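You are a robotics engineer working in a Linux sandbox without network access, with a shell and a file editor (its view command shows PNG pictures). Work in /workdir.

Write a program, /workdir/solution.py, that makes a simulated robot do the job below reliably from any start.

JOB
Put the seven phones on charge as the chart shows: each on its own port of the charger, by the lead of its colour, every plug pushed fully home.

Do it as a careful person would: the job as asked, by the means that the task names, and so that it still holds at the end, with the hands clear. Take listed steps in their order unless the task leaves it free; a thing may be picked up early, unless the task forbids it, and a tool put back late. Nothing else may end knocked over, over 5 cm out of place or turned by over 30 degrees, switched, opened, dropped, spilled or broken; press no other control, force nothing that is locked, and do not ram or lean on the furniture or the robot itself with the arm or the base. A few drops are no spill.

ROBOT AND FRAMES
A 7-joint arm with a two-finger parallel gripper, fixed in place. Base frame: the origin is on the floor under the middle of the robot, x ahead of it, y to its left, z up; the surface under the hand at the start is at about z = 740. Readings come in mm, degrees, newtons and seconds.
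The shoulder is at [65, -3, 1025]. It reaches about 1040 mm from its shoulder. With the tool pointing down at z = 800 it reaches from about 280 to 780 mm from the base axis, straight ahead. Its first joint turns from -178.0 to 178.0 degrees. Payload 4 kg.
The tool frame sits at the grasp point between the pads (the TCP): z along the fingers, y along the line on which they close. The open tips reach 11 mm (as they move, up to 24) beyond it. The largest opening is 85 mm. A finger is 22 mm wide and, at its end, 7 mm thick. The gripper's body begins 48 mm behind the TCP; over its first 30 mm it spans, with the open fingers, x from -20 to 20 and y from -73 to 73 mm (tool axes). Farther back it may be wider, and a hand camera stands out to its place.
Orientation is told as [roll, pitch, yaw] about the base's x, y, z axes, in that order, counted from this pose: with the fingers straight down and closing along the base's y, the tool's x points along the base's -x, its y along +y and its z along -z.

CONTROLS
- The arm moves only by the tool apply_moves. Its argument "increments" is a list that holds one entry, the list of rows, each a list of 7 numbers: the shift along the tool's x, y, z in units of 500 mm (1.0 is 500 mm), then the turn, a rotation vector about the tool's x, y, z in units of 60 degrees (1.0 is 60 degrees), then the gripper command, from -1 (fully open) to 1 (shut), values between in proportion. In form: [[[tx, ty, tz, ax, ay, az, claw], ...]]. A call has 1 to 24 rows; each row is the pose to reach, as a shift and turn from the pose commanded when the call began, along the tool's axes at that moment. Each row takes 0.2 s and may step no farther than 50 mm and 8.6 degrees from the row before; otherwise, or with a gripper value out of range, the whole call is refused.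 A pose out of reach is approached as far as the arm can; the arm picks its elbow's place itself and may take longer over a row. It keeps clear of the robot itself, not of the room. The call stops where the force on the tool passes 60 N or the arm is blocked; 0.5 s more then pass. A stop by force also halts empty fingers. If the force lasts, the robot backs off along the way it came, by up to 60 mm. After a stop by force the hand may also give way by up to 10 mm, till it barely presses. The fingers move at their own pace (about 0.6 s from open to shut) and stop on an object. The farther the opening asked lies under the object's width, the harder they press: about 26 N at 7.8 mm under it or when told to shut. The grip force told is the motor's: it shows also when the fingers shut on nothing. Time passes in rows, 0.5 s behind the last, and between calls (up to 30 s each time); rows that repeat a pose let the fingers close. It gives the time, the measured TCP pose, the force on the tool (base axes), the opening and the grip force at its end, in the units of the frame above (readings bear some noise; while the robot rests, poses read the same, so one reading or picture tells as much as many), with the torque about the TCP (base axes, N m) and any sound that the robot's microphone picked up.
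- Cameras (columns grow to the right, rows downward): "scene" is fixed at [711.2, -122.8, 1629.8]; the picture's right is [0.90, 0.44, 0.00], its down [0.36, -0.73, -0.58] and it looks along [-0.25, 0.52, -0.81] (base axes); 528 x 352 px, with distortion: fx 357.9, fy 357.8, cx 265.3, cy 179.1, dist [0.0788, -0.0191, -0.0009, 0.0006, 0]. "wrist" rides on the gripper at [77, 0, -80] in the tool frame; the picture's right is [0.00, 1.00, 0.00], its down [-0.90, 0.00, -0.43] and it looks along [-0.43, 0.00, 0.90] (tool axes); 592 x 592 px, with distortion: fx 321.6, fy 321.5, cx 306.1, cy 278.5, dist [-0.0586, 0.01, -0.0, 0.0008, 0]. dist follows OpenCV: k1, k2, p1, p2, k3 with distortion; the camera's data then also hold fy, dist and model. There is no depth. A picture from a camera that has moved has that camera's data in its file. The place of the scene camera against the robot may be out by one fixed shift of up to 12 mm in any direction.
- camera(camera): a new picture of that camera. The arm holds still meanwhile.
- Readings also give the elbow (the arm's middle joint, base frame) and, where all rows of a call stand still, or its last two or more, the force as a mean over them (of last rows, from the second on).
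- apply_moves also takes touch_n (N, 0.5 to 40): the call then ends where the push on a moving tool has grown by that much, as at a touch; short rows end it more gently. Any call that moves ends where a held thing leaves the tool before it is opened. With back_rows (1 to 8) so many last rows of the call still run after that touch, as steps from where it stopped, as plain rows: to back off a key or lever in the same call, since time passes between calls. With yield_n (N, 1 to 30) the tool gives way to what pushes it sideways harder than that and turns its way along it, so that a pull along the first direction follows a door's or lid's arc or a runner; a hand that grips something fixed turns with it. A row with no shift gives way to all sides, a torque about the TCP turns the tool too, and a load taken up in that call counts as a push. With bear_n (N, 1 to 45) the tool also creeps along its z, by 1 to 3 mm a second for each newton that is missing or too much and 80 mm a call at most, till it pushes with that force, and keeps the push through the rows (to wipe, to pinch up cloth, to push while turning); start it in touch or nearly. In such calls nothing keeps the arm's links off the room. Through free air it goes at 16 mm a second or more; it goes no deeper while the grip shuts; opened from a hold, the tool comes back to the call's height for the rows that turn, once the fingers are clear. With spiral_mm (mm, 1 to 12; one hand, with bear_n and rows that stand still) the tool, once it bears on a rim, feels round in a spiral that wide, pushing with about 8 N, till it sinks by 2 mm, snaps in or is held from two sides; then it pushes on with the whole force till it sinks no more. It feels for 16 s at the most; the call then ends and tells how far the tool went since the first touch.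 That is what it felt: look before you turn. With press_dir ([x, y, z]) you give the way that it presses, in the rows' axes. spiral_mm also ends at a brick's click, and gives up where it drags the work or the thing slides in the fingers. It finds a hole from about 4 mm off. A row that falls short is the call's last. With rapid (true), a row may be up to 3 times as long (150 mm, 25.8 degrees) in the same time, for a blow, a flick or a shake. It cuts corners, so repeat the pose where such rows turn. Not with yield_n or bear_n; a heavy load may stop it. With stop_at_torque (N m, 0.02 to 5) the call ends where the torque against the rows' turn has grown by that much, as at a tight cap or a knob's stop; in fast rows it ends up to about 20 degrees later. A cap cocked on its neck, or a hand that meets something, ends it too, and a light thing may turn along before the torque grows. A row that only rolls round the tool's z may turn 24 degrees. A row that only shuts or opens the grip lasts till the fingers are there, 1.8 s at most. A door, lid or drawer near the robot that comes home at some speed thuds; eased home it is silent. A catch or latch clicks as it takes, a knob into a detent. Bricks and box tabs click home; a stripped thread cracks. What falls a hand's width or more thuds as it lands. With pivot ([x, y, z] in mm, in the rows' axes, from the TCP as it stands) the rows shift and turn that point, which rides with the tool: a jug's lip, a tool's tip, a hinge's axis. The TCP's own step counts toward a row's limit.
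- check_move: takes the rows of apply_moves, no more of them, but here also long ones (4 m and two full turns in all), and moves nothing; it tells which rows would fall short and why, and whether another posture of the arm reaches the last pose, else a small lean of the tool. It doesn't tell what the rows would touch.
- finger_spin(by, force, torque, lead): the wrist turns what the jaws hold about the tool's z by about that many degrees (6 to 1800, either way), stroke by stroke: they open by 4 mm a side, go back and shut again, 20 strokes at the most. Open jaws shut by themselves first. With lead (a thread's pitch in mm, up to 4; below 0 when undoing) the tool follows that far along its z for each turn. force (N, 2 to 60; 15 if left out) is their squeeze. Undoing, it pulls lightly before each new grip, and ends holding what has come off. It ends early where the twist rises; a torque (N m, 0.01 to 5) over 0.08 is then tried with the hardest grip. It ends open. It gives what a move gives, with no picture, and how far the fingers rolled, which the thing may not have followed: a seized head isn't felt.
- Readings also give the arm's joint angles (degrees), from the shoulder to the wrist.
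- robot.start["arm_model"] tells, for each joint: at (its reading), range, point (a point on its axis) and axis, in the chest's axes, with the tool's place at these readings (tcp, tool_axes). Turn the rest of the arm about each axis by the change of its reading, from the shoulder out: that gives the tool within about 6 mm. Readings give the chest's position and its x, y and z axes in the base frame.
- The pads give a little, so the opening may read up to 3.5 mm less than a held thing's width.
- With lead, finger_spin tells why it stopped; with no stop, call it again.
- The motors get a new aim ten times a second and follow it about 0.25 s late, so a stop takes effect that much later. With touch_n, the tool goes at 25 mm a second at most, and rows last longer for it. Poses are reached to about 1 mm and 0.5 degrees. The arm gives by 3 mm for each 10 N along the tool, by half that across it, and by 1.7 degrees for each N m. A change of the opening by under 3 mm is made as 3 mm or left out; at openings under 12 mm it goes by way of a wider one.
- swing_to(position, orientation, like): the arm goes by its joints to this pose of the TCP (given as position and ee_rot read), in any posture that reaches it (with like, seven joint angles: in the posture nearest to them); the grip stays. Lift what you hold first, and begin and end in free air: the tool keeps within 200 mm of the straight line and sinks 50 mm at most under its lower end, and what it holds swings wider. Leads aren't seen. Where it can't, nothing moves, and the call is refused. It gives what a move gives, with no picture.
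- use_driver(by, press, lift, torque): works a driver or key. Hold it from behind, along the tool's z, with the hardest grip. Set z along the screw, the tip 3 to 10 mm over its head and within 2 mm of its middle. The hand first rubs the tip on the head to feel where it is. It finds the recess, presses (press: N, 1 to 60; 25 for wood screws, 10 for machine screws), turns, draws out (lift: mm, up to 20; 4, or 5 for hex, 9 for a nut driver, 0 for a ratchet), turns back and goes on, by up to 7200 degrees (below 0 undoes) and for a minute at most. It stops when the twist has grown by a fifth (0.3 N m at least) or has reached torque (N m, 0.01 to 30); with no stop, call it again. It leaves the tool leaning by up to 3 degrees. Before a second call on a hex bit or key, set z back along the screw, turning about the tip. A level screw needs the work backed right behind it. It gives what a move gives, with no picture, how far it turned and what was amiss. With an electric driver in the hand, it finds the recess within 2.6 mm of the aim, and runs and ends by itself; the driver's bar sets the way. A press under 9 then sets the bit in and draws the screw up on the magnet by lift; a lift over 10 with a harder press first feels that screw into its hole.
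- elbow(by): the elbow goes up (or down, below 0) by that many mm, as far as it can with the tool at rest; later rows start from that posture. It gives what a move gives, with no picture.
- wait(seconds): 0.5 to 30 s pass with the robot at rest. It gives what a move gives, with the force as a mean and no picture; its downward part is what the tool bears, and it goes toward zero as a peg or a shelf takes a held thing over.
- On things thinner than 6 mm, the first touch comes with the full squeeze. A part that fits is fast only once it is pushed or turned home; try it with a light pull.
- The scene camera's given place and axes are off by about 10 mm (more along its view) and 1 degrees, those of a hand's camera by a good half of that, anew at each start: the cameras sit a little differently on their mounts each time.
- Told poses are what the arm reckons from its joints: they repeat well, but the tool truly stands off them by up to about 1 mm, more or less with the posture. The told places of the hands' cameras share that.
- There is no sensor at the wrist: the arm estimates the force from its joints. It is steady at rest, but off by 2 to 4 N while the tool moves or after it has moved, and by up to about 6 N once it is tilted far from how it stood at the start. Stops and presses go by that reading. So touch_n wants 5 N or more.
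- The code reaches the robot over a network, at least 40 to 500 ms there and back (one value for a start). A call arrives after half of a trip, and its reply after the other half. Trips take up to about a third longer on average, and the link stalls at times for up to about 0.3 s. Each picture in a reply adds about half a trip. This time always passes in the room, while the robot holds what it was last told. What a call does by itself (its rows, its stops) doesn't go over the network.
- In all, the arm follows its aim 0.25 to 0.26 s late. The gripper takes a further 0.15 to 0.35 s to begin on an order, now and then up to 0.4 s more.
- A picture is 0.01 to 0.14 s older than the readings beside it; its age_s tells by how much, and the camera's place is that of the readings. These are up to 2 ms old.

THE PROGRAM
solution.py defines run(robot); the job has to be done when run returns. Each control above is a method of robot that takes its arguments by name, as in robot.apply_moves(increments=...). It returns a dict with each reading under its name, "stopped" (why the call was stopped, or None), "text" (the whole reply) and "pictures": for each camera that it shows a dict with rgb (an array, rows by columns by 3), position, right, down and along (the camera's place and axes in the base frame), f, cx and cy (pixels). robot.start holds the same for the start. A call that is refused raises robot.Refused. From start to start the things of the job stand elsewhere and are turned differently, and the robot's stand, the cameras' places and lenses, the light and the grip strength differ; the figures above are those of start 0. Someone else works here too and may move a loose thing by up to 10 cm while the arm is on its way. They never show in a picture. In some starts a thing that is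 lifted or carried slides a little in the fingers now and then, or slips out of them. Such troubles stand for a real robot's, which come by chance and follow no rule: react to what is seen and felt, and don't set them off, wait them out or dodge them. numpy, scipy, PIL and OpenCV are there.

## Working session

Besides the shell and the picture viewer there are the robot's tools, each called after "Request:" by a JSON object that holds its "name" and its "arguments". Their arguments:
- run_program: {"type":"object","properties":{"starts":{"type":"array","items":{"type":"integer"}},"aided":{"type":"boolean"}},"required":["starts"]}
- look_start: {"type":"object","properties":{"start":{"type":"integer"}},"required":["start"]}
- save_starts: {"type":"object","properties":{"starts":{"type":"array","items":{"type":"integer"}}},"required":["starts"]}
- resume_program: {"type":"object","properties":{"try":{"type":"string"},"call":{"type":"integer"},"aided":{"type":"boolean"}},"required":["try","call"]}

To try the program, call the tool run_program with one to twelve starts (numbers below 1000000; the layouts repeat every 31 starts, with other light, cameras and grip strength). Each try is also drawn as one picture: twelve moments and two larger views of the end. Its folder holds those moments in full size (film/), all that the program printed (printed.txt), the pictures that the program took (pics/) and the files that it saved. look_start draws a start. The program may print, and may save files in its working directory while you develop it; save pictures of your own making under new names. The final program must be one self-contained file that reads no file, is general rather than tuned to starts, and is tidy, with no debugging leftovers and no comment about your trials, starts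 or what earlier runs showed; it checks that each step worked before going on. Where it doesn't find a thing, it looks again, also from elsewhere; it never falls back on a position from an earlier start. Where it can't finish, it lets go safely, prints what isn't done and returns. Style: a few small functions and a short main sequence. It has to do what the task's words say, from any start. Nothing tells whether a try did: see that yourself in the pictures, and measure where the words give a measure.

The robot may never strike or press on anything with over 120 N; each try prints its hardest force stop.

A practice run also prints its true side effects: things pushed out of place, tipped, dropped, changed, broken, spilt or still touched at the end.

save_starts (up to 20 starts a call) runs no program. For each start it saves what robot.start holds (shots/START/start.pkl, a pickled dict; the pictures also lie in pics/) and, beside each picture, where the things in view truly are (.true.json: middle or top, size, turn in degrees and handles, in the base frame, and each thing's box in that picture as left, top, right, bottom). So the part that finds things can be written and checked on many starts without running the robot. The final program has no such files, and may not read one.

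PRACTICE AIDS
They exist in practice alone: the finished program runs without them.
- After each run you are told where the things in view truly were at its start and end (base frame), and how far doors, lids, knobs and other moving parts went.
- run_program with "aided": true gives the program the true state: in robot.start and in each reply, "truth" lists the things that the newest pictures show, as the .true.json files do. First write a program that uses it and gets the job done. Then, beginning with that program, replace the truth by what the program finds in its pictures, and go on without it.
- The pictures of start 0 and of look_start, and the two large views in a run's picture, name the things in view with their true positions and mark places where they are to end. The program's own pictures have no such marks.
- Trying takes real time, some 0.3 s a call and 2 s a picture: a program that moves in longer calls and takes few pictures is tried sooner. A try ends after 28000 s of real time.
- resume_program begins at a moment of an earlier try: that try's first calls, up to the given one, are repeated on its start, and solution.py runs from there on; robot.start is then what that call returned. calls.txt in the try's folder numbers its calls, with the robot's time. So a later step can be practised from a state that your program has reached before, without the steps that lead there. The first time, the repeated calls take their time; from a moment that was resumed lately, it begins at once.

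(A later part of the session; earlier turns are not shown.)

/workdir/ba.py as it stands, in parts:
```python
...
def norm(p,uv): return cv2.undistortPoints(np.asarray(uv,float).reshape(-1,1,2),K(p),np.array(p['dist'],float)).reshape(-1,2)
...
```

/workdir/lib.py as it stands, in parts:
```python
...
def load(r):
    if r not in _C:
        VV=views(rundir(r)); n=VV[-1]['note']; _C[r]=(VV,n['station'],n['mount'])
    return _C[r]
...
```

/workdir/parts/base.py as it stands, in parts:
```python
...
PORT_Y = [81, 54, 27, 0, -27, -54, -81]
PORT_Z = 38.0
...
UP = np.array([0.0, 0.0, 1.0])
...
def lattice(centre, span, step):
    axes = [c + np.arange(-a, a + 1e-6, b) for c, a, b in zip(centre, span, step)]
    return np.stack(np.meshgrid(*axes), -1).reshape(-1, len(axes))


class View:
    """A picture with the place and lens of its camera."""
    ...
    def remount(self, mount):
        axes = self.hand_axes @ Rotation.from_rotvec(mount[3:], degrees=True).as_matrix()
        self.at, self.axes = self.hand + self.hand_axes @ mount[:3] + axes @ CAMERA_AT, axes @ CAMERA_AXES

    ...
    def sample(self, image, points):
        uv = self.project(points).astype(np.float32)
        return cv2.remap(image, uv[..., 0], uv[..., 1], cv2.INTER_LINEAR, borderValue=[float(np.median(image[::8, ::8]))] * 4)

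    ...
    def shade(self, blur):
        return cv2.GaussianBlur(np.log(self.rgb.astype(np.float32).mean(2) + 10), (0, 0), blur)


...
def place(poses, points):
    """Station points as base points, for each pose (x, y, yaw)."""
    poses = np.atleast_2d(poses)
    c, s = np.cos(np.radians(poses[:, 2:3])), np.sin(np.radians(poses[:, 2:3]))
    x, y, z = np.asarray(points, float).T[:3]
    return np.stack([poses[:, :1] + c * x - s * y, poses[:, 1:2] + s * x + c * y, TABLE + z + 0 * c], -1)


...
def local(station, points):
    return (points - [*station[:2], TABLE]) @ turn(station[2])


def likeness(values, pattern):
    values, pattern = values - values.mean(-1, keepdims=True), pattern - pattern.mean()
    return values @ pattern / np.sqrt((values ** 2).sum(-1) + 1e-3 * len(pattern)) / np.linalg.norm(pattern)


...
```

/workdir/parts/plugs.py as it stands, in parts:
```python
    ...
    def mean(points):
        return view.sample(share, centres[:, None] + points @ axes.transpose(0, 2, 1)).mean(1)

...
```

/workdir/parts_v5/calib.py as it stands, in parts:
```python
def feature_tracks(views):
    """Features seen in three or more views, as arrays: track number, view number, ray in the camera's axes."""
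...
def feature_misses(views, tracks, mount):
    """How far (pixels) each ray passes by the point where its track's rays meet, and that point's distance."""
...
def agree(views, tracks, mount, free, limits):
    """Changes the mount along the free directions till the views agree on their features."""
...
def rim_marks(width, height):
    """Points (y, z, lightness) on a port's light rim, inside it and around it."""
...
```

```bash
cd /workdir && cat parts/calib.py parts/dev.py; head -c 3000 runs/018_start26/log.txt; for s in 16 17 18 19 20 21 22 23 24 26 27 44; do grep -m1 station runs/018_start$s/log.txt | cut -c1-220; done
```

```text
def feature_tracks(views):
    """Features seen in three or more views, as arrays: track number, view number, ray in the camera's axes."""
    sift, found, owner = cv2.SIFT_create(1500, contrastThreshold=0.02, enable_precise_upscale=True), [], {}
    for view in views:
        grey = (255 * (view.rgb.mean(2) / 255) ** 0.6).astype(np.uint8)
        keys, marks = sift.detectAndCompute(grey, None)
        found.append((view.rays([k.pt for k in keys]), np.sqrt(marks / marks.sum(1, keepdims=True))))

    def root(node):
        while owner.setdefault(node, node) != node:
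            node = owner[node]
        return node

    for i, j in itertools.combinations(range(len(views)), 2):
        for m, second in cv2.BFMatcher().knnMatch(found[i][1], found[j][1], k=2):
            a, b = found[i][0][m.queryIdx], found[j][0][m.trainIdx]
            if m.distance < 0.75 * second.distance and np.linalg.norm(a - b) > 0.01:
                normal = np.cross(views[i].axes @ a, views[j].axes @ b)
                if abs(normal @ (views[i].at - views[j].at)) < 12 * np.linalg.norm(normal):
                    owner[root((i, *a))] = root((j, *b))
    groups = {}
    for node in list(owner):
        groups.setdefault(root(node), []).append(node)
    groups = [g for g in groups.values() if len({node[0] for node in g}) == len(g) >= 3]
    table = np.array([(k, *node) for k, g in enumerate(groups) for node in g]).reshape(-1, 5)
    return table[:, 0].astype(int), table[:, 1].astype(int), table[:, 2:]


def feature_misses(views, tracks, mount):
    """How far (pixels) each ray passes by the point where its track's rays meet, and that point's distance."""
    track, seen, ray = tracks
    for view in views:
        view.remount(mount)
    at = np.array([view.at for view in views])[seen]
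    way = np.einsum("nij,nj->ni", np.array([view.axes for view in views])[seen], ray)
    across = np.eye(3) - way[:, :, None] * way[:, None, :]
    left, right = np.zeros((track.max() + 1, 3, 3)), np.zeros((track.max() + 1, 3, 1))
    np.add.at(left, track, across)
    np.add.at(right, track, across @ at[:, :, None])
    towards = np.linalg.solve(left + 1e-9 * np.eye(3), right)[track, :, 0] - at
    distance = np.linalg.norm(towards, axis=1)
    return (towards / distance[:, None] - way) * views[0].lens[0, 0], distance


def agree(views, tracks, mount, free, limits):
    """Changes the mount along the free directions till the views agree on their features."""
    for limit in np.repeat(limits, 2):
        miss, distance = feature_misses(views, tracks, mount)
        size = np.linalg.norm(miss, axis=1)
        good = ~np.isin(tracks[0], tracks[0][(size > limit) | (distance < 100) | (distance > 700)])
        slope = np.array([(feature_misses(views, tracks, mount + 1e-4 * d)[0] - miss).ravel() / 1e-4 for d in free])
        weighted = slope * np.repeat(good / (1 + (3 * size / limit) ** 2), 3)
        mount = mount - np.linalg.solve(weighted @ slope.T + 1e-3 * np.eye(len(free)), weighted @ miss.ravel()) @ free
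    return mount, good.sum()


def finger_shift(views, mount):
    """The camera's shift that puts the outline of the open pads on their picture."""
    edges = [(11, 44, z, 0, 1, 0) for z in range(-20, 5, 2)] + [(11, 49.1, z, 0, -1, 0) for z in range(-22, -8)]
    edges += [(x, 42.5, 9.9, 0, 0, 1) for x in range(-5, 7)] + [(-10.8, 42.5, z, -1, 0, 0) for z in range(-20, 3, 2)]
    edges = np.vstack([edges, np.array(edges) * [1, -1, 1, 1, -1, 1]])
    grey = np.percentile([view.rgb.mean(2) for view in views], 75, axis=0).astype(np.float32)
    view, shift = views[0], np.zeros(3)
    view.remount(mount)
    for span, gap in ((6, 0.8), (1.2, 0.4), (0.4, 0.4)):
        shifts = lattice(shift, [span] * 3, [span / 8] * 3)
        light, dark = (view.sample(grey, view.hand + (edges[:, :3] + side * edges[:, 3:] - shifts[:, None]) @ view.hand_axes.T)
                       for side in (gap, -gap))
        shift = shifts[(light - dark).sum(1).argmax()]
    return shift


def fit_mount(views):
    """Shift and turn of the hand camera on its mount, and the number of features that bear it out."""
    tracks = feature_tracks(views)
    mount, _ = agree(views, tracks, np.zeros(6), np.eye(6), [12, 6, 3, 2, 1.2])
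    for _ in range(2):
        mount[:3] += finger_shift(views, mount)
        mount, support = agree(views, tracks, mount, np.eye(6)[3:], [4, 2, 1.2])
    for view in views:
        view.remount(mount)
    return mount, support


def rim_marks(width, height):
    """Points (y, z, lightness) on a port's light rim, inside it and around it."""
    angle = np.radians(np.arange(0, 360, 15))
    ring = np.c_[np.cos(angle), np.sin(angle)]
    if width > height:
        ring /= np.abs(ring).max(1, keepdims=True)
    return np.vstack([np.c_[ring * (np.array([width, height]) / 2 + out), np.full(len(ring), light)]
                      for out, light in ((0, 1), (-1.3, -0.7), (1.3, -0.3))])


def fit_charger(views, pose):
    """The charger's pose from the digits and port rims on its face, and how well the rims match."""
    digits = [(0, y + a, 54.5 + b, 1) for y in PORT_Y for a in (-1.5, 1.5) for b in (-3, 0, 3)]
    digits += [(0, y + a, z, -1) for y in PORT_Y for a, z in ((-11, 54), (11, 54), (-11, 45), (11, 45), (0, 65), (0, 28))]
    rims = [(0, y + a, PORT_Z + b, light) for y in PORT_Y for a, b, light in rim_marks(14, 6.7)]
    for marks, blur, span, step in ((digits, 2.5, (36, 100, 8), (3, 2.5, 2)), (digits, 2, (4, 4, 2), (0.5, 0.5, 0.5)),
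                                    (rims, 0.7, (2, 2, 1), (0.4, 0.4, 0.25)), (rims, 0.7, (0.4, 0.4, 0.3), (0.1, 0.1, 0.1))):
        marks, poses = np.array(marks), lattice(pose, span, step)
        points = place(poses, marks)
        scores = np.mean([likeness(view.sample(view.shade(blur), points), marks[:, 3]) for view in views], 0)
        pose = poses[scores.argmax()]
    return pose, scores.max()


import pickle as _pk, time as _tm
LIMIT=1300
class _Stop(Exception): pass
class _Spy:
    def __init__(s, robot):
        s.r=robot; s.start=robot.start; s.Refused=robot.Refused; s.last=robot.start; s.n=0; s.k=0; s.tag=''
    def apply_moves(s, **kw):
        if s.n>LIMIT: raise _Stop()
        r=s.r.apply_moves(**kw); s.last=r; s.n+=1
        skip=('t:','position','ee_rot','wrist_','grip','joint','elbow','chest')
        ex=[l for l in r['text'].split('\n') if l.strip() and not l.startswith(skip)]
        open('moves.txt','a').write(f"{s.n} t{r['t']} n{len(kw['increments'][0])} {r['position']} {r['ee_rot']} F{r['wrist_force']} T{r['wrist_torque']} w{r['gripper_width']} g{r['grip_force']} J{r['joint angles']} {ex} { {k:v for k,v in kw.items() if k!='increments'} }\n")
        return r
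    def camera(s, camera):
        r=s.r.camera(camera=camera); s.n+=1
        import inspect
        tag='/'.join(f.function for f in inspect.stack()[1:5][::-1] if f.function not in ('look','run','_run'))
        p=dict(r['pictures'][camera]); p['rgb']=cv2.imencode('.png',p['rgb'])[1].tobytes()
        _pk.dump(dict(k=s.k,call=s.n,tag=tag,pic=p,last={k:v for k,v in s.last.items() if k not in('pictures','arm_model')},truth=r.get('truth'),note=dict(_NOTE)),open('views.pkl','ab'))
        open('moves.txt','a').write(f"{s.n} PIC {s.k} {tag}\n"); s.k+=1
        return r
    def __getattr__(s, name):
        f=getattr(s.r,name)
        def g(**kw):
            r=f(**kw); s.n+=1; open('moves.txt','a').write(f"{s.n} {name} {r['text'][:400]!r}\n"); return r
        return g
_NOTE={}
_run=run
def run(robot):
    np.set_printoptions(precision=2,suppress=True,linewidth=200)
    try: (_run if robot.start['t']<1 else _resume)(_Spy(robot))
    except _Stop: print('call limit')
def log(*a): open("log.txt","a").write(" ".join(map(str,a))+"\n"); open('moves.txt','a').write('# '+' '.join(map(str,a))+'\n')

def _resume(robot):
    arm = Arm(robot)
    arm.move([*arm.at[:2], TABLE + 150], opening=85)
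    station, views = find_station(arm)
    job = Job(arm, station, {}, set())
    _NOTE.update(station=station, mount=arm.mount)
    check_sockets(job)
    survey(job)
    plug_in(job)
    check_sockets(job)
coarse [334. 454.  51.] [431. 468.  46.] 0.7329894089165543
coarse [431. 468.  46.] [434. 462.  44.] 0.8416574151104954
station [429.5 483.6  45. ] 0.4068251224056506 [  1.7    3.07 -14.37   0.21   0.45  -0.02] 238
 seen white [('wide', array([-72.18, 367.18]), 21, 1.22, 0.28), ('small', array([-86.71, 408.29]), 21, 1.19, -0.31)]
 seen red [('wide', array([-123.29,  238.71]), 19, 1.28, 0.29), ('small', array([-136.29,  280.35]), 19, 1.23, -0.42)]
 seen blue [('wide', array([-58.29,  56.35]), 30, 1.21, 0.22), ('small', array([-92.,  80.]), 23, 1.16, -0.36)]
 seen black [('small', array([ -69.12, -225.88]), -27, 0.99, -0.02), ('small', array([ -87.47, -265.53]), -29, 0.93, -0.38)]
 seen yellow [('wide', array([-134.29,  137.  ]), 12, 1.23, 0.34), ('round', array([-143.18,  184.18]), 14, 1.17, -0.38)]
 seen green [('wide', array([-126.18, -148.18]), -27, 1.27, 0.36), ('round', array([-147.71, -191.65]), -24, 1.1, -0.38)]
 seen orange [('wide', array([-52.18, -22.82]), -19, 1.24, 0.28), ('small', array([-68.18, -63.82]), -16, 1.23, -0.27)]
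bring red small False [64.  0.  0.]
 seen red [('wide', array([-123.  ,  238.35]), 19, 1.25, 0.43), ('small', array([-136.  ,  279.65]), 19, 1.23, -0.46)]
 tilt [ 0.    0.25 -1.   -2.  ] 0 1.09
 way [0. 0. 0.] 0.0 0.0
 lower 0 [ 0.4   0.31 -0.31]
 down [0.4  0.41 0.29] [1.9, 0.9, 1.9]
 shut [0.5  0.41 0.29] 13.7 35.4
 set down True [ 0.45 -0.31  0.2 ]
bring red wide False [64.  0.  0.]
 seen red [('wide', array([-110.35,  235.  ]), -25, 1.23, 0.37), ('small', array([-55.18, 307.18]), -3, 1.15, -0.36)]
bring red wide False [20.  0.  0.]
 seen red [('wide', array([-110.53,  234.53]), -26, 1.27, 0.45), ('small', array([-55.53, 306.82]), -3, 1.2, -0.4)]
 tilt [ 0.   0.   1.  -1.5] -2 1.18
 way [0. 0. 0.] 0.0 0.0
 lower 0 [ 0.22 -0.56 -0.28]
 down [ 0.22 -0.56 -0.08] [-0.9, -2.9, 3.7]
 shut [0.32 0.24 1.72] 0.0 24.6
bring red wide False [19.  0.  0.]
 seen red [('wide', array([-110.47,  234.82]), -25, 1.26, 0.44), ('small', array([-55.35, 307.  ]), -2, 1.2, -0.4)]
 tilt [ 0.   0.  -1.  -1.5] -3 1.17
 way [0. 0. 0.] 0.0 0.0
 lower 0 [ 0.62 -0.56 -0.28]
 down [ 0.52 -0.46 -0.08] [4.0, -1.5, 4.1]
 shut [ 0.22 -0.06  1.32] 0.0 24.4
bring red wide False [20.  0.  0.]
 seen red [('wide', array([-108.35,  237.35]), -27, 1.27, 0.45), ('small', array([-55.35, 307.35]), -3, 1.2, -0.41)]
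 tilt [ 0.   -0.25 -1.   -2.5 ] -3 1.17
 draw back 36 [-140.  254.] [18.43  0.    0.  ]
 way [0. 0. 0.] 0.0 0.0
 lower 0 [-0.01  0.17  0.15]
 down [-0.11  0.07  0.25] [3.4, -0.3, 0.5]
 shut [-0.11 -0.03  0.15] 0.8 35.0
bring red wide False [45.  0.  0.]
 seen red [('wide', array([-129.,  238.]), -25, 1.27, 0.46), ('small', array([-56.89, 307.47]), -5, 1.12, -0.33)]
 tilt [ 0.   0.   0.  -1.5] -1 1.16
 way [0. 0. 0.] 0.0 0.0
 lower 0 [-0.11  0.13 -0.18]
 down [-0.11  0.33  0.32] [0.4, 0.6, -0.5]
 shut [-0.11  0.23  0.72] 0.0 24.5
bring red wide False [20.  0.  0.]
 seen red [('wide', array([-128.18,  238.18]), -26, 1.26, 0.44), ('small', array([-57station [462.6 448.5  45. ] 0.623367719268465 [-5.38 -3.41 -2.58 -0.29  0.17  0.21] 274
station [392.1 519.8  45. ] 0.5899239399698026 [-0.07 -2.7   4.31 -0.37 -0.02  0.34] 288
station [695.7   89.    -0.15] 0.6649803367818523 [ 5.11  3.54 -9.47 -0.21 -0.43  0.28] 270
station [596.7  89.5  -0.1] 0.6314851170655102 [ 5.79  1.6  -4.47  0.34 -0.29 -0.35] 403
station [426.2 484.   45. ] 0.6928473360931068 [-0.63 -0.87  1.4  -0.39 -0.15  0.03] 378
station [427.2 414.   44.9] 0.62276850425525 [ 1.16 -1.05 -1.49 -0.26 -0.13  0.12] 361
station [427.4 414.5  45.1] 0.5557342180223095 [-1.53  0.11  0.67  0.16  0.36 -0.11] 403
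station [464.8 518.7  44.9] 0.670177426162221 [ 0.19  2.89  2.37 -0.16  0.43 -0.49] 308
station [463.   520.5   45.15] 0.4241153747054296 [-5.33 -0.75 -6.4   0.04 -0.62  0.08] 323
station [429.5 483.6  45. ] 0.4068251224056506 [  1.7    3.07 -14.37   0.21   0.45  -0.02] 238
station [426.6 413.3  44.9] 0.6773784496852474 [ 0.5   2.8  -8.7  -0.04 -0.17 -0.86] 362
station [427.5 484.4  45. ] 0.6583471187470503 [ 1.83 -1.18 -0.12  0.   -0.25 -0.27] 370
```

```bash
cd /workdir && cat lib.py && ls runs | tail -40 | tr '\n' ' ' && cat parts/plugs.py
```

```text
import glob,pickle,json,types,sys
exec(''.join(open(f'/workdir/parts/{f}.py').read() for f in ('base','calib','plugs','job')))
from uv import *
_NOTE={}
def log(*a): pass
np.set_printoptions(precision=2,suppress=True,linewidth=200)
_C={}
def load(r):
    if r not in _C:
        VV=views(rundir(r)); n=VV[-1]['note']; _C[r]=(VV,n['station'],n['mount'])
    return _C[r]
def view(r,k):
    VV,st,m=load(r); return View(VV[k]['pic'],m),st
012_start2 012_start25 012_start5 013_start12 014_start10 014_start12 014_start13 014_start2 014_start25 014_start5 015_start14 015_start15 015_start33 015_start41 015_start43 015_start44 016_start14 016_start15 016_start33 016_start41 016_start43 016_start44 017_start14 017_start15 017_start33 017_start41 017_start43 017_start44 018_start16 018_start17 018_start18 018_start19 018_start20 018_start21 018_start22 018_start23 018_start24 018_start26 018_start27 018_start44 

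def colour_share(view, table, colour):
    """For each pixel, how much it looks like a lead of this colour (0 to 1); table is the table's own colour."""
    ratio = (cv2.GaussianBlur(view.rgb.astype(np.float32), (0, 0), 0.6) + 8) / (table + 8)
    tint = ratio / ratio.mean(2, keepdims=True) - 1
    if colour not in TINTS:
        cool, light = tint[..., 2] - tint[..., 0], ratio[..., :2].min(2)
        share = np.clip(cool / 0.2 - 0.2, 0, 1) * np.clip(4 - 5 * cool, 0, 1) * np.clip(3 - 15 * tint[..., 1], 0, 1)
        share *= np.clip(light / 0.25 - 2.8 if colour == "white" else 3.2 - light / 0.2, 0, 1)
        if colour == "black":
            share = np.clip(4 * cv2.GaussianBlur(share, (0, 0), 1.4), 0, 1) * np.clip((0.8 - light) / 0.42, 0, 1)
    else:
        wanted = np.array(TINTS[colour])
        along = tint @ wanted / (wanted @ wanted)
        aside = np.linalg.norm(tint - along[..., None] * wanted, axis=2) / np.linalg.norm(wanted)
        share = np.clip(along / 0.6 - 0.25, 0, 1) * np.clip(2.5 - aside / (0.04 + 0.1 * np.abs(along)), 0, 1)
    return share.astype(np.float32)


def plug_match(view, share, end, centres, axes, gap):
    """How well a plug's outline at each pose (body centres, axes) parts the colour from its surroundings."""
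    length, width, _ = KINDS[end.kind]
    lowest = 2.5 if end.colour == "white" else -3
    edges = [(x * length, s * width / 2, 0, s) for x in np.linspace(-0.42, 0.42, 8) for s in (-1, 1)]
    edges += [(length / 2, y * width, 1, 0) for y in np.linspace(-0.4, 0.4, 6)]
    edges += [(-length / 2, y * width, -1, 0) for y in (-0.42, -0.36, 0.36, 0.42)]
    edges = np.array(edges)
    camera = np.einsum("nij,ni->nj", axes, view.at - centres)
    facing = ((camera[:, None, :2] - edges[:, :2]) * edges[:, 2:]).sum(2) > 0
    rim = np.concatenate([np.broadcast_to(edges[:, :2], (*facing.shape, 2)), np.where(facing, lowest, 3.5)[..., None]], 2)
    outward = np.c_[edges[:, 2:], np.zeros(len(edges))] * gap
    stub = np.array([(length / 2 + x, 0, 0) for x in (6, 9, 12, 15)])

    def mean(points):
        return view.sample(share, centres[:, None] + points @ axes.transpose(0, 2, 1)).mean(1)

    return mean(rim - outward) - mean(rim + outward) + 0.3 * (mean(-stub) - mean(stub))


def fit_lying(view, share, end, x, y):
    """The best (score, x, y, yaw) of a plug that lies on the table near x, y."""
    best, blur = (x, y, 0), max(1, np.linalg.norm(view.at - [x, y, TABLE]) / 220)
    for span, step, gap in (((7.5, 7.5, 180), (2.5, 2.5, 15), 2.5), ((3, 3, 12), (1, 1, 3), 1.5), ((1, 1, 4), (0.25, 0.25, 1), blur)):
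        poses = lattice(best, span, step)
        axes = Rotation.from_euler("z", poses[:, 2:], degrees=True).as_matrix()
        scores = plug_match(view, share, end, np.c_[poses[:, :2], np.full(len(poses), TABLE + 4.5)], axes, gap)
        best = poses[scores.argmax()]
    return scores.max(), *best


def table_grid(view, station):
    """Base points 1 mm apart on the table round the station's front, and which of them are in sight."""
    grid = lattice((-115, 40, 4.5), (180, 600, 0), (1, 1, 1))
    free = (grid[:, 0] < -10) | (np.abs(grid[:, 1] - 41) > 420)
    points = place(station, grid).reshape(1201, 361, 3)
    return points, view.sees(points) & free.reshape(1201, 361)


def table_colour(view, station):
    points, seen = table_grid(view, station)
    return np.median(view.sample(view.rgb, points)[seen], 0)


def find_plugs(view, station, colour):
    """What looks like this lead's plugs on the table near the camera."""
    points, seen = table_grid(view, station)
    share = colour_share(view, table_colour(view, station), colour)
    near = np.linalg.norm(points - view.at, axis=2) < view.at[2] - TABLE + 170
    mass = cv2.GaussianBlur(view.sample(share, points) * (seen & near), (0, 0), 4)
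    found = []
    while mass.max() > 0.4 and len(found) < 8:
        point = points.reshape(-1, 3)[mass.argmax()]
        mass[np.linalg.norm(points - point, axis=2) < 18] = 0
        fits = {kind: fit_lying(view, share, End(colour, kind), *point[:2]) for kind in ("wide", PHONE_KIND[colour])}
        kind = max(fits, key=fits.get)
        score, x, y, yaw = fits[kind]
        wideness = fits["wide"][0] - fits[PHONE_KIND[colour]][0]
        found.append(Plug(End(colour, kind), np.array([x, y, TABLE + 4.5]), yaw, 0.0, score, wideness))
    return found


def cable_rise(views, shares, plug, behind):
    """How much higher than on a flat plug the cable runs so far behind the plug's middle."""
    axes, tries = turn(plug.yaw), lattice((0, 13), (5, 17), (0.25, 0.5))
    sight = (views[0].at - plug.at) @ axes / (views[0].at - plug.at)[2]
    middles = plug.at + (tries @ [[0, 1, 0], sight * [0.15, 1, 1]] - [behind, 0, 0]) @ axes.T
    marks = lattice((0, 0, 0), (3, 2.7, 0), (1.5, 1.8, 1))
    seen = sum(view.sample(share, middles[:, None] + marks @ axes.T) for view, share in zip(views, shares))
    scores = seen @ np.where(np.abs(marks[:, 1]) < 2, 1, -1) / len(marks)
    return tries[np.argmax(scores - 0.003 * np.abs(tries).sum(1)), 1]


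def fit_tilt(views, station, plug):
    """The plug's pose from the view that found it and one from aside: a raised cable may stand it on its nose."""
    shares = [colour_share(view, table_colour(view, station), plug.end.colour) for view in views]
    sight = (views[0].at - plug.at) / (views[0].at - plug.at)[2]
    cable, best = cable_rise(views, shares, plug, 27), (0, 0, 0, 5)
    for span, step, gap in (((4, 2, 9, 7), (1, 1, 3, 1), 1.5), ((1, 1, 3, 1), (0.5, 0.25, 1, 0.5), 0.8)):
        poses = lattice(best, span, step)
        angles = np.c_[plug.yaw + poses[:, 2], np.degrees(np.arctan2(cable - poses[:, 3], 27))]
        centres = plug.at + poses[:, :2] @ turn(plug.yaw)[:, :2].T + poses[:, 3:] * sight
        axes = Rotation.from_euler("ZY", angles, degrees=True).as_matrix()
        scores = np.mean([plug_match(view, share, plug.end, centres, axes, gap) for view, share in zip(views, shares)], 0)
        k = scores.argmax()
        best = poses[k]
    (yaw, pitch), (length, _, tip) = angles[k], KINDS[plug.end.kind]
    log(" tilt", best, round(float(pitch)), round(float(scores[k]), 2))
    if scores[k] < 0.7 or (-7 < pitch < 4 and best[3] < 3.5):
        return plug
    feet = np.array([(-length / 2, 0, -4.5), (length / 2, 0, -4.5), (length / 2 + tip, 0, -2.2)])
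    rise = max(-(feet @ turn(0, pitch)[2]).min() - 4.5, best[3] - 1.8)
    return plug._replace(at=centres[k] + (rise - best[3]) * sight, yaw=yaw, pitch=pitch)


def socket(station, end):
    """Where the plug's body has its middle when the plug is home."""
    y = (PORT_Y if end.kind == "wide" else BAY_Y)[COLOURS.index(end.colour)]
    return spot(station, -KINDS[end.kind][0] / 2, y, PORT_Z)


def fit_seated(view, station, end):
    """How well a plug shows at its socket, and how far (mm) it stands out from home."""
    shifts, axes = lattice((-5, 0, 0), (9, 2, 0), (0.25, 0.5, 1)), turn(station[2])
    share = colour_share(view, table_colour(view, station), end.colour)
    scores = plug_match(view, share, end, socket(station, end) + shifts @ axes.T, np.tile(axes, (len(shifts), 1, 1)), 1)
    return scores.max(), -shifts[scores.argmax(), 0]


def blank(view, image, points):
    cv2.fillConvexPoly(image, cv2.convexHull(view.project(points).round().astype(np.int32)), 0)


def cables_at(views, station, plug, points):
    """How much each point looks like cable in all the views, leaving out this plug and the station."""
    length, width, _ = KINDS[plug.end.kind]
    hidden = place(station, lattice((40, local(station, plug.at)[1], 0), (48, 120, 0), (96, 240, 1)))[0]
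    shares = []
    for view in views:
        table = table_colour(view, station)
        images = {colour: colour_share(view, table, colour) for colour in COLOURS}
        for centre, size in (((0, 0, 0), (length / 2 + 1.5, width / 2 + 1.5, 5)), ((-24, 0, 0), (16, 4, 4))):
            blank(view, images[plug.end.colour], plug.at + lattice(centre, size, size) @ turn(plug.yaw, plug.pitch).T)
        blank(view, images["black"], hidden)
        shares.append([np.where(view.sees(points), view.sample(image, points), 1) for image in images.values()])
    return np.min(shares, 0).max(0)


def lead_map(views, station, colour):
    """For each cell of the table grid: how much it looks like this lead, and what it costs to follow the lead there."""
    maps = []
    for view in views:
        points, seen = table_grid(view, station)
        flat = view.sample(view.rgb, points)
        contrast = np.linalg.norm(np.log((flat + 10.0) / (cv2.medianBlur(flat, 31) + 10.0)), axis=2) * seen
        share = view.sample(colour_share(view, table_colour(view, station), colour), points) * seen
        cost = 0.003 + (1 - cv2.GaussianBlur(share, (0, 0), 0.7)) ** 3 * (0.1 + np.clip(1.5 - 5 * contrast, 0, 1))
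        maps.append([np.linalg.norm(points - view.at, axis=2) + 1000 * ~seen, share, cost])
    maps = np.array(maps)
    return np.take_along_axis(maps, maps[:, :1].argmin(0)[None], 0)[0, 1:]


def follow(cost, start, goal):
    """The cheapest way (cell numbers) to a goal cell; start and goal give each cell's distance from them."""
    width, cost = cost.shape[1], cost.ravel()
    steps = {1: 1, width - 1: 1.4, width: 1, width + 1: 1.4}
    graph = diags([length * (cost[k:] + cost[:-k]) for k, length in steps.items()], list(steps), format="csr")
    total, before = dijkstra(graph, False, start.argmin(), True)
    way = [(total + 100 * goal.ravel()).argmin()]
    while before[way[-1]] >= 0:
        way.append(before[way[-1]])
    return way[::-1]


def cable_holds(view, station, plug):
    """Stretches of the plug's cable to take it by; the nearest and freest come first."""
    points, cost = table_grid(view, station)[0].reshape(-1, 3), lead_map([view], station, plug.end.colour)[1]
    distance = np.linalg.norm(points - plug.at, axis=1)
    way = follow(cost, distance, np.abs(distance - 110) > 1)
    bother = cv2.blur(np.float32(cost < 0.6), (29, 29)).ravel() + distance / 600
    for k in sorted(range(32, len(way) - 7, 6), key=lambda k: bother[way[k]]):
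        x, y, _ = points[way[k - 7]] - points[way[k + 7]]
        yield Plug(End(plug.end.colour, "cable"), points[way[k]] - 3 * UP, np.degrees(np.arctan2(y, x)), 0, 1, 0)


def covered_at(views, station, plugs, other):
    """The station x at which the other colour lies on top of the lead with these two plugs, or None."""
    points, _ = table_grid(views[0], station)
    share, cost = lead_map(views, station, plugs[0].end.colour)
    way = follow(cost, *(np.linalg.norm(points - plug.at, axis=2) for plug in plugs))
    cover = np.convolve((lead_map(views, station, other)[0] - share).ravel()[way], np.ones(3) / 3, "same")
    log(" covered", *plugs[0].end, other, len(way), round(float(cover.max()), 2), int(cover.argmax()))
    return local(station, points.reshape(-1, 3)[way[cover.argmax()]])[0] if cover.max() > 0.2 else None
```

```bash
cd /workdir && cat uv.py | head -40; ls runs/018_start26; cat > c1.py <<'E'
from lib import *
import sys,glob,os
def feats(views,tracks,mount):
    track, seen, ray = tracks
    miss,dist=feature_misses(views,tracks,mount)
    at = np.array([v.at for v in views])[seen]
    way = np.einsum("nij,nj->ni", np.array([v.axes for v in views])[seen], ray)
    P=at+way*dist[:,None]
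    size=np.linalg.norm(miss,axis=1)
    good = ~np.isin(track, track[(size > 1.2) | (dist < 100) | (dist > 700)])
    return P[good]
for r in sys.argv[1:]:
    VV,st,m=load(r)
    k0=max(i for i,v in enumerate(VV) if 'table_views' in v['tag'] and 'find_station' in v['tag'])
    vs=[View(v['pic'],m) for v in VV[k0-8:k0+1]]
    tr=feature_tracks(vs)
    m0,n0=agree(vs,tr,np.zeros(6),np.eye(6),[12,6,3,2,1.2])
    P=feats(vs,tr,m); L=local(st,P)
    t=L[(np.abs(L[:,2])<8)&(L[:,0]<-10)][:,2]
    for v in vs: v.remount(m)
    rims=np.array([(0, y + a, PORT_Z + b, light) for y in PORT_Y for a, b, light in rim_marks(14, 6.7)])
    best=[]
    poses=lattice(st,(8,8,0),(0.4,0.4,1))
    pts=place(poses,rims); sh=[v.shade(0.7) for v in vs[1:5]]
    for dz in np.arange(-5,5.1,0.5):
        sc=np.mean([likeness(v.sample(s,pts+dz*UP),rims[:,3]) for v,s in zip(vs[1:5],sh)],0)
        best.append((sc.max(),dz,*(poses[sc.argmax()]-st)[:2]))
    print(r,'free',m0,n0,'used',m,'table',len(t),np.round(np.median(t),1) if len(t) else None,'rim',np.array(max(best)),flush=True)
E
python c1.py 18:26 18:23 18:16 18:18 18:27 18:20 18:44 18:19 18:17 18:21 18:22 18:24
```

```text
import pickle,glob,cv2,numpy as np,sys
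def views(run):
    out=[]
    with open(run+'/views.pkl','rb') as f:
        while True:
            try: d=pickle.load(f)
            except EOFError: return out
            d['pic']['rgb']=cv2.imdecode(np.frombuffer(d['pic']['rgb'],np.uint8),1); out.append(d)
def rundir(n): return sorted(glob.glob("/workdir/runs/%03d_start%s"%(int(str(n).split(":")[0]),(str(n).split(":")+["*"])[1])))[0]
def tile(ims,cols,out='v/a.png'):
    ims=list(ims)
    while len(ims)%cols: ims.append(ims[0]*0)
    cv2.imwrite(out,np.vstack([np.hstack(ims[r:r+cols]) for r in range(0,len(ims),cols)]))
def show(d,crop=(0,592,0,592),S=1.,g=0.75,label=None):
    im=d['pic']['rgb'][:,:,::-1]
    if im.shape[0]==592: im=cv2.flip(im,-1)[crop[2]:crop[3],crop[0]:crop[1]]
    im=cv2.resize((255*(im/255.)**g).astype(np.uint8),(int((crop[1]-crop[0])*S),int((crop[3]-crop[2])*S)),interpolation=cv2.INTER_CUBIC if S>1 else cv2.INTER_AREA)
    return cv2.putText(im,label or f"{d['k']} {d['tag'][-28:]}",(4,14),0,0.45,(0,255,255),1)
if __name__=='__main__':
    V=views(rundir(sys.argv[1])); ids=eval(sys.argv[2]) if len(sys.argv)>2 else range(len(V))
    kw=eval('dict(%s)'%(sys.argv[3] if len(sys.argv)>3 else 'S=0.66')); cols=kw.pop('cols',4)
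    tile([show(V[i],**kw) for i in ids if i<len(V)],cols)
calls.txt
film
film.png
log.txt
moves.txt
pics
printed.txt
solution.py
views.pklTraceback (most recent call last):
  File "/workdir/c1.py", line 14, in <module>
    k0=max(i for i,v in enumerate(VV) if 'table_views' in v['tag'] and 'find_station' in v['tag'])
ValueError: max() iterable argument is empty
```

```bash
cd /workdir && python - <<'E'
from lib import *
VV,st,m=load('18:26')
for v in VV[:14]: print(v['k'],v['tag'])
E
sed -i "s/k0=max(i for i,v in enumerate(VV) if 'table_views' in v\['tag'\] and 'find_station' in v\['tag'\])/k0=min(i for i,v in enumerate(VV) if 'look_down' in v['tag'])+3/" c1.py; python c1.py 18:26 18:23 18:16 18:18 18:27 18:20 18:44 18:19 18:17 18:21 18:22 18:24
```

```text
0 find_station/look_at
1 find_station/look_at
2 find_station/look_at
3 find_station/look_at
4 find_station/look_at
5 find_station/look_at
6 table_views/look_down/look_at
7 table_views/look_down/look_at
8 table_views/look_down/look_at
9 table_views/look_down/look_at
10 spread_out/bring/look_closely
11 bring/look_closely/look_from_aside
12 spread_out/bring/look_closely
13 spread_out/bring/look_closely
18:26 free [  2.97   3.56 -17.1    0.2    0.48  -0.12] 293 used [  1.7    3.07 -14.37   0.21   0.45  -0.02] table 55 1.0 rim [ 0.46 -1.    0.8   0.4 ]
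18:23 free [-0.36  2.74  2.47 -0.17  0.47 -0.47] 315 used [ 0.19  2.89  2.37 -0.16  0.43 -0.49] table 20 5.1 rim [0.67 0.   0.   0.  ]
18:16 free [-5.53 -2.86 -3.08 -0.23  0.19  0.21] 271 used [-5.38 -3.41 -2.58 -0.29  0.17  0.21] table 21 5.8 rim [0.62 0.   0.   0.  ]
18:18 free [ 4.88  3.8  -8.9  -0.19 -0.47  0.26] 267 used [ 5.11  3.54 -9.47 -0.21 -0.43  0.28] table 18 2.2 rim [ 0.68 -0.5   0.4   0.  ]
18:27 free [ 0.2   2.44 -8.21 -0.06 -0.16 -0.85] 367 used [ 0.5   2.8  -8.7  -0.04 -0.17 -0.86] table 44 6.6 rim [0.68 0.   0.   0.  ]
18:20 free [-0.95 -0.83  1.63 -0.38 -0.15  0.05] 388 used [-0.63 -0.87  1.4  -0.39 -0.15  0.03] table 18 4.8 rim [0.69 0.   0.   0.  ]
18:44 free [ 1.42 -1.26  0.29  0.02 -0.24 -0.24] 379 used [ 1.83 -1.18 -0.12  0.   -0.25 -0.27] table 66 3.0 rim [ 0.69 -1.    0.4   0.4 ]
18:19 free [ 5.51  1.26 -3.76  0.33 -0.3  -0.32] 413 used [ 5.79  1.6  -4.47  0.34 -0.29 -0.35] table 31 2.6 rim [0.63 0.   0.   0.  ]
18:17 free [-0.02 -3.    5.46 -0.37 -0.09  0.36] 294 used [-0.07 -2.7   4.31 -0.37 -0.02  0.34] table 28 1.8 rim [0.59 0.   0.   0.  ]
18:21 free [ 0.51 -0.65 -1.54 -0.22 -0.09  0.13] 370 used [ 1.16 -1.05 -1.49 -0.26 -0.13  0.12] table 37 3.8 rim [0.62 0.   0.   0.  ]
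18:22 free [-2.03 -0.29  1.92  0.16  0.34 -0.07] 388 used [-1.53  0.11  0.67  0.16  0.36 -0.11] table 49 2.2 rim [ 0.56 -1.    0.4   0.4 ]
18:24 free [-5.74 -0.9  -6.49  0.03 -0.56  0.09] 329 used [-5.33 -0.75 -6.4   0.04 -0.62  0.08] table 30 2.6 rim [0.42 0.   0.   0.  ]
```

Request:
{"name": "save_starts", "arguments": {"starts": [26,57,20]}}

```text
shots/26: start.pkl, pics/000_scene.true.json, pics/000_wrist.true.json
shots/57: start.pkl, pics/000_scene.true.json, pics/000_wrist.true.json
shots/20: start.pkl, pics/000_scene.true.json, pics/000_wrist.true.json
```

```bash
cd /workdir && cat mm.py | head -30; python mm.py 18:26 30 75 | cut -c1-170
```

```text
import sys,re
from lib import *
VV,st,m=load(sys.argv[1]); a,b=map(int,sys.argv[2:4]); on=False
for l in open(rundir(sys.argv[1])+'/moves.txt'):
    k=re.match(r'(\d+) ',l)
    if k: on=a<=int(k[1])<=b
    if not on: continue
    g=re.match(r'(\d+) t(\S+) n(\d+) (\[.*?\]) (\[.*?\]) F(\[.*?\]) T(\[.*?\]) w(\S+) g(\S+) J\[.*?\] (\[.*\]) (\{.*\})',l)
    if g: print(g[1],'n'+g[3],local(st,np.array(eval(g[4]))).round(1),g[5],'F',(np.array(eval(g[6]))@turn(st[2])).round(0),'w'+g[8],'g'+g[9],g[10][2:-2][:110])
    else: print(l.strip()[:90])
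30 n1 [-141.1  278.6   30.9] [-0.1, 0.2, 64.1] F [ 2. -1.  2.] w22.1 g0.0 mean force: [1.92, 0.89, 1.89]
#  down [0.4  0.41 0.29] [1.9, 0.9, 1.9]
31 n4 [-141.1  278.5   30.9] [-0.1, 0.2, 64.1] F [ 2. -1.  2.] w13.7 g35.4 mean force: [1.96, 0.87, 1.93]
#  shut [0.5  0.41 0.29] 13.7 35.4
32 n4 [-141.8  278.7   86. ] [-0.1, 0.2, 64.0] F [0. 1. 2.] w13.7 g35.2 
33 n5 [-60.7 309.4  85.7] [0.1, 0.2, 45.1] F [-1. -0.  2.] w13.7 g34.8 
34 n10 [-60.2 308.4  31.1] [0.0, 0.2, 45.2] F [ 2. -2.  3.] w13.7 g34.7 
#  set down True [ 0.45 -0.31  0.2 ]
35 n3 [-60.3 308.5  31.1] [0.0, 0.2, 45.2] F [ 2. -2.  2.] w22.1 g0.0 mean force: [2.96, -0.06, 2.44]
36 n7 [-59.8 308.8 107.9] [0.1, 0.2, 45.2] F [-0. -2.  0.] w22.1 g0.1 
# bring red wide False [64.  0.  0.]
37 n4 [-129.   236.8  101.6] [0.0, -0.2, 63.9] F [ 0. -1.  1.] w85.1 g0.1 
38 PIC 12 spread_out/bring/look_closely
#  seen red [('wide', array([-110.35,  235.  ]), -25, 1.23, 0.37), ('small', array([-55.18
# bring red wide False [20.  0.  0.]
39 n7 [-116.1  237.   101.2] [-0.1, -0.1, 20.1] F [ 0. -1.  3.] w85.1 g0.1 
40 PIC 13 spread_out/bring/look_closely
#  seen red [('wide', array([-110.53,  234.53]), -26, 1.27, 0.45), ('small', array([-55.53
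41 n3 [-145.5  174.5  101.1] [0.0, -0.1, 20.1] F [-0. -1.  2.] w85.1 g0.1 
42 PIC 14 bring/look_closely/look_from_aside
#  tilt [ 0.   0.   1.  -1.5] -2 1.18
#  way [0. 0. 0.] 0.0 0.0
43 n3 [-115.7  237.7  101.1] [0.1, -0.2, 19.1] F [ 1. -2.  0.] w0.0 g27.9 
44 n2 [-115.3  237.9   73.7] [0.1, -0.2, 19.1] F [ 0. -1.  3.] w0.0 g28.3 
45 n6 [-115.9  237.4   38.6] [0.1, -0.2, 19.1] F [-1. -1.  4.] w0.0 g27.6 
46 n1 [-116.   237.3   38.8] [0.1, -0.2, 19.1] F [-1. -1.  4.] w24.1 g0.0 mean force: [0.55, -1.5, 4.13]
47 n2 [-116.   237.2   31.1] [0.1, -0.2, 19.1] F [-3. -2.  4.] w24.1 g0.1 
#  lower 0 [ 0.22 -0.56 -0.28]
48 n1 [-116.   237.2   31.3] [0.1, -0.2, 19.1] F [-3. -1.  4.] w24.1 g0.1 mean force: [-0.82, -2.99, 3.69]
#  down [ 0.22 -0.56 -0.08] [-0.9, -2.9, 3.7]
49 n4 [-115.4  237.7   33.1] [0.2, -0.2, 19.1] F [-1. -1.  5.] w0.0 g24.6 mean force: [-0.29, -2.25, 4.45]
#  shut [0.32 0.24 1.72] 0.0 24.6
50 n3 [-115.8  237.5   31.1] [0.0, -0.1, 19.1] F [-1. -1.  1.] w24.1 g0.1 mean force: [0.24, -1.93, 2.7]
51 n7 [-115.4  237.   108.2] [0.1, -0.1, 19.1] F [-0. -2.  2.] w24.1 g0.0 
# bring red wide False [19.  0.  0.]
52 n2 [-115.8  237.7  101.2] [0.1, -0.1, 19.1] F [ 1. -1.  4.] w85.1 g0.1 
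53 PIC 15 spread_out/bring/look_closely
#  seen red [('wide', array([-110.47,  234.82]), -25, 1.26, 0.44), ('small', array([-55.35
54 n3 [-146.7  173.8  101.5] [0.2, -0.2, 19.0] F [ 1.  0. -0.] w85.1 g0.0 
55 PIC 16 bring/look_closely/look_from_aside
#  tilt [ 0.   0.  -1.  -1.5] -3 1.17
#  way [0. 0. 0.] 0.0 0.0
56 n3 [-115.8  237.4  101. ] [0.1, 0.0, 20.1] F [ 2. -0.  1.] w0.0 g28.5 
57 n2 [-116.   237.2   73.3] [0.0, 0.0, 20.1] F [ 0. -1.  1.] w0.0 g27.8 
58 n6 [-116.3  237.7   38.7] [0.1, 0.0, 20.1] F [ 2. -4.  3.] w0.0 g27.8 
59 n1 [-116.5  237.5   38.6] [0.1, 0.0, 20.1] F [ 2. -4.  3.] w24.1 g0.0 mean force: [4.31, -0.83, 3.32]
60 n2 [-115.8  236.7   31.4] [0.0, 0.0, 20.1] F [ 2. -4.  4.] w24.1 g0.0 
#  lower 0 [ 0.62 -0.56 -0.28]
61 n1 [-115.8  236.8   31.6] [0.1, 0.0, 20.1] F [ 2. -4.  4.] w24.1 g0.0 mean force: [3.99, -1.55, 4.06]
#  down [ 0.52 -0.46 -0.08] [4.0, -1.5, 4.1]
62 n4 [-115.7  237.3   33. ] [0.1, 0.0, 20.1] F [ 1. -4.  6.] w0.0 g24.4 mean force: [3.77, -2.25, 5.74]
#  shut [ 0.22 -0.06  1.32] 0.0 24.4
63 n3 [-115.6  237.4   32.5] [0.1, 0.0, 20.1] F [ 1. -4.  5.] w24.1 g0.8 mean force: [3.62, -1.98, 5.51]
64 n7 [-115.8  237.   108.1] [0.1, 0.0, 20.0] F [0. 1. 2.] w24.1 g0.1 
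# bring red wide False [20.  0.  0.]
65 n2 [-115.8  237.3  101.6] [0.1, 0.0, 20.1] F [0. 1. 2.] w85.1 g0.2 
66 PIC 17 spread_out/bring/look_closely
#  seen red [('wide', array([-108.35,  237.35]), -27, 1.27, 0.45), ('small', array([-55.35
67 n3 [-145.6  174.2  101.8] [0.2, 0.0, 20.1] F [1. 1. 2.] w85.1 g0.0 
68 PIC 18 bring/look_closely/look_from_aside
#  tilt [ 0.   -0.25 -1.   -2.5 ] -3 1.17
#  draw back 36 [-140.  254.] [18.43  0.    0.  ]
#  way [0. 0. 0.] 0.0 0.0
69 n3 [-145.2  256.6   97.9] [0.1, 0.0, 18.5] F [ 1. -1.  3.] w0.0 g28.0 
70 n2 [-145.4  257.2   69.9] [0.0, 0.0, 18.5] F [ 2. -1.  2.] w0.0 g28.0 
71 n6 [-145.2  257.2   35.5] [0.0, 0.0, 18.5] F [ 2. -2.  1.] w0.0 g27.7 
72 n1 [-145.2  257.2   35.6] [0.0, 0.0, 18.5] F [ 2. -2.  1.] w17.9 g0.2 mean force: [2.8, 0.28, 0.85]
73 n2 [-145.   257.2   28. ] [0.0, -0.1, 18.6] F [ 2. -3.  1.] w17.9 g0.1 
#  lower 0 [-0.01  0.17  0.15]
74 n1 [-145.2  257.2   28.1] [0.0, 0.0, 18.5] F [ 2. -3.  0.] w17.9 g0.1 mean force: [3.47, -0.24, 0.45]
#  down [-0.11  0.07  0.25] [3.4, -0.3, 0.5]
75 n4 [-145.2  257.1   28. ] [0.0, 0.0, 18.5] F [ 2. -3.  0.] w0.8 g35.0 mean force: [3.49, -0.24, 0.45]
#  shut [-0.11 -0.03  0.15] 0.8 35.0
```

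```bash
cd /workdir && cat > c2.py <<'E'
from lib import *
import sys,glob,os
for r in sys.argv[1:]:
    VV,st,m=load(r)
    B=[];T=[];Y=[]
    for v in VV:
        w=View(v['pic']); b=w.hand-np.array(v['last']['position']); B.append(b); T.append(b@w.hand_axes)
    B=np.array(B);T=np.array(T)
    print(r,len(B),'base',B.mean(0),B.std(0),'tool',T.mean(0),T.std(0),'mount',m[:3],flush=True)
E
python c2.py 18:26 18:23 18:16 18:18 18:27 18:20 18:44 18:19 18:17 18:21 18:22 18:24; python - <<'E'
import json,pickle,numpy as np
for s in (26,57,20):
    d=pickle.load(open(f'/workdir/shots/{s}/start.pkl','rb'))
    p=d['pictures']['wrist']
    print(s,d['position'],d['ee_rot'],np.array(p['position'])-d['position'],d['arm_model']['tcp'] if 'tcp' in d['arm_model'] else list(d['arm_model']), d['chest position'])
    t=json.load(open(f'/workdir/shots/{s}/pics/000_scene.true.json'))
    print(str(t)[:600])
E
```

```text
18:26 219 base [ 1.95  0.55 -2.81] [0.39 0.39 0.25] tool [-1.84 -0.84  2.8 ] [0.37 0.43 0.23] mount [  1.7    3.07 -14.37]
18:23 137 base [ 0.86 -0.95  0.14] [0.22 0.21 0.2 ] tool [ 0.03 -1.19 -0.14] [0.47 0.29 0.21] mount [0.19 2.89 2.37]
18:16 140 base [0.42 0.46 0.04] [0.32 0.27 0.29] tool [-0.5   0.03 -0.04] [0.3  0.48 0.3 ] mount [-5.38 -3.41 -2.58]
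18:18 125 base [ 0.75 -0.24  0.13] [0.27 0.28 0.24] tool [-0.63 -0.26 -0.11] [0.29 0.45 0.27] mount [ 5.11  3.54 -9.47]
18:27 114 base [-1.1  -0.01  0.08] [0.27 0.29 0.22] tool [ 0.82  0.66 -0.04] [0.38 0.35 0.23] mount [ 0.5  2.8 -8.7]
18:20 113 base [-1.41 -0.02  0.21] [0.29 0.26 0.27] tool [ 1.01  0.87 -0.19] [0.41 0.43 0.28] mount [-0.63 -0.87  1.4 ]
18:44 224 base [0.46 0.28 0.03] [0.28 0.24 0.21] tool [-0.4  -0.13 -0.04] [0.23 0.43 0.23] mount [ 1.83 -1.18 -0.12]
18:19 134 base [ 0.6  -0.09  0.08] [0.19 0.23 0.21] tool [-0.49 -0.08 -0.08] [0.21 0.4  0.22] mount [ 5.79  1.6  -4.47]
18:17 157 base [ 0.04  0.65 -0.01] [0.29 0.25 0.22] tool [-0.36  0.42  0.02] [0.27 0.43 0.24] mount [-0.07 -2.7   4.31]
18:21 124 base [-1.11  0.58  0.12] [0.28 0.3  0.24] tool [ 0.52  1.08 -0.09] [0.48 0.29 0.24] mount [ 1.16 -1.05 -1.49]
18:22 142 base [-0.08  0.76  0.12] [0.28 0.27 0.22] tool [-0.33  0.55 -0.12] [0.35 0.44 0.23] mount [-1.53  0.11  0.67]
18:24 112 base [-0.04  0.82  0.14] [0.28 0.28 0.26] tool [-0.46  0.54 -0.1 ] [0.34 0.47 0.29] mount [-5.33 -0.75 -6.4 ]
26 [175.2, 425.2, 1038.5] [0.0, 0.0, 0.0] [-74.4   0.   77.6] [175.3, 425.2, 13.7] [0.0, -0.0, 1024.7]
{'time_s': 0.0, 'things': [{'name': 'white phone lead', 'centre': [55.0, 605.0, 742.0], 'corners': [[55.0, 538.0, 742.0], [111.0, 676.0, 744.0], [71.0, 696.0, 744.0], [4.0, 565.0, 742.0]], 'top_z': 744.0, 'box': [114, 316, 234, 359]}, {'name': 'wide white plug', 'centre': [118.0, 692.0, 744.0], 'size': [16.0, 9.0, 40.0], 'yaw': -24.0, 'tilt': 90, 'foot_top_z': [740.0, 749.0], 'box': [108, 310, 134, 323]}, {'name': 'small white plug', 'centre': [78.0, 710.0, 744.0], 'size': [14.0, 9.0, 36.0], 'yaw': -24.0, 'tilt': 90, 'foot_top_z': [740.0, 749.0], 'box': [91, 327, 116, 340]}, {'name': 'red phon
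57 [417.0, 318.8, 1019.9] [0.0, -0.1, 0.0] [-77.   -1.1  80.3] [416.9, 318.8, -5.1] [0.0, 0.0, 1024.7]
{'time_s': 0.0, 'things': [{'name': 'white phone lead', 'centre': [55.0, 605.0, 742.0], 'corners': [[55.0, 538.0, 742.0], [111.0, 676.0, 744.0], [71.0, 696.0, 744.0], [4.0, 565.0, 742.0]], 'top_z': 744.0, 'box': [111, 304, 222, 350]}, {'name': 'wide white plug', 'centre': [118.0, 692.0, 744.0], 'size': [16.0, 9.0, 40.0], 'yaw': -24.0, 'tilt': 90, 'foot_top_z': [740.0, 749.0], 'box': [105, 297, 131, 310]}, {'name': 'small white plug', 'centre': [78.0, 710.0, 744.0], 'size': [14.0, 9.0, 36.0], 'yaw': -24.0, 'tilt': 90, 'foot_top_z': [740.0, 749.0], 'box': [89, 315, 112, 327]}, {'name': 'red phon
20 [-33.0, 374.9, 1101.0] [0.1, 0.0, 0.0] [-78.    0.1  80.7] [-32.9, 374.9, 76.2] [0.2, -0.1, 1024.9]
{'time_s': 0.0, 'things': [{'name': 'white phone lead', 'centre': [-21.0, 769.0, 742.0], 'corners': [[68.0, 761.0, 744.0], [63.0, 805.0, 744.0], [-83.0, 790.0, 742.0], [-78.0, 732.0, 742.0]], 'top_z': 744.0, 'box': [156, 277, 196, 348]}, {'name': 'wide white plug', 'centre': [86.0, 764.0, 744.0], 'size': [16.0, 9.0, 40.0], 'yaw': -80.0, 'tilt': 90, 'foot_top_z': [740.0, 749.0], 'box': [170, 264, 178, 277]}, {'name': 'small white plug', 'centre': [79.0, 808.0, 744.0], 'size': [14.0, 9.0, 36.0], 'yaw': -80.0, 'tilt': 90, 'foot_top_z': [740.0, 749.0], 'box': [153, 270, 160, 283]}, {'name': 'red p
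```

Request:
{"name": "save_starts", "arguments": {"starts": [100,101,102,103,104,105,106,107,108,109,110,111,112,113,114,115,116,117,118,119]}}

```text
shots/100: start.pkl, pics/000_scene.true.json, pics/000_wrist.true.json
shots/101: start.pkl, pics/000_scene.true.json, pics/000_wrist.true.json
shots/102: start.pkl, pics/000_scene.true.json, pics/000_wrist.true.json
shots/103: start.pkl, pics/000_scene.true.json, pics/000_wrist.true.json
shots/104: start.pkl, pics/000_scene.true.json, pics/000_wrist.true.json
shots/105: start.pkl, pics/000_scene.true.json, pics/000_wrist.true.json
shots/106: start.pkl, pics/000_scene.true.json, pics/000_wrist.true.json
shots/107: start.pkl, pics/000_scene.true.json, pics/000_wrist.true.json
shots/108: start.pkl, pics/000_scene.true.json, pics/000_wrist.true.json
shots/109: start.pkl, pics/000_scene.true.json, pics/000_wrist.true.json
shots/110: start.pkl, pics/000_scene.true.json, pics/000_wrist.true.json
shots/111: start.pkl, pics/000_scene.true.json, pics/000_wrist.true.json
shots/112: start.pkl, pics/000_scene.true.json, pics/000_wrist.true.json
shots/113: start.pkl, pics/000_scene.true.json, pics/000_wrist.true.json
shots/114: start.pkl, pics/000_scene.true.json, pics/000_wrist.true.json
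shots/115: start.pkl, pics/000_scene.true.json, pics/000_wrist.true.json
shots/116: start.pkl, pics/000_scene.true.json, pics/000_wrist.true.json
shots/117: start.pkl, pics/000_scene.true.json, pics/000_wrist.true.json
shots/118: start.pkl, pics/000_scene.true.json, pics/000_wrist.true.json
shots/119: start.pkl, pics/000_scene.true.json, pics/000_wrist.true.json
```

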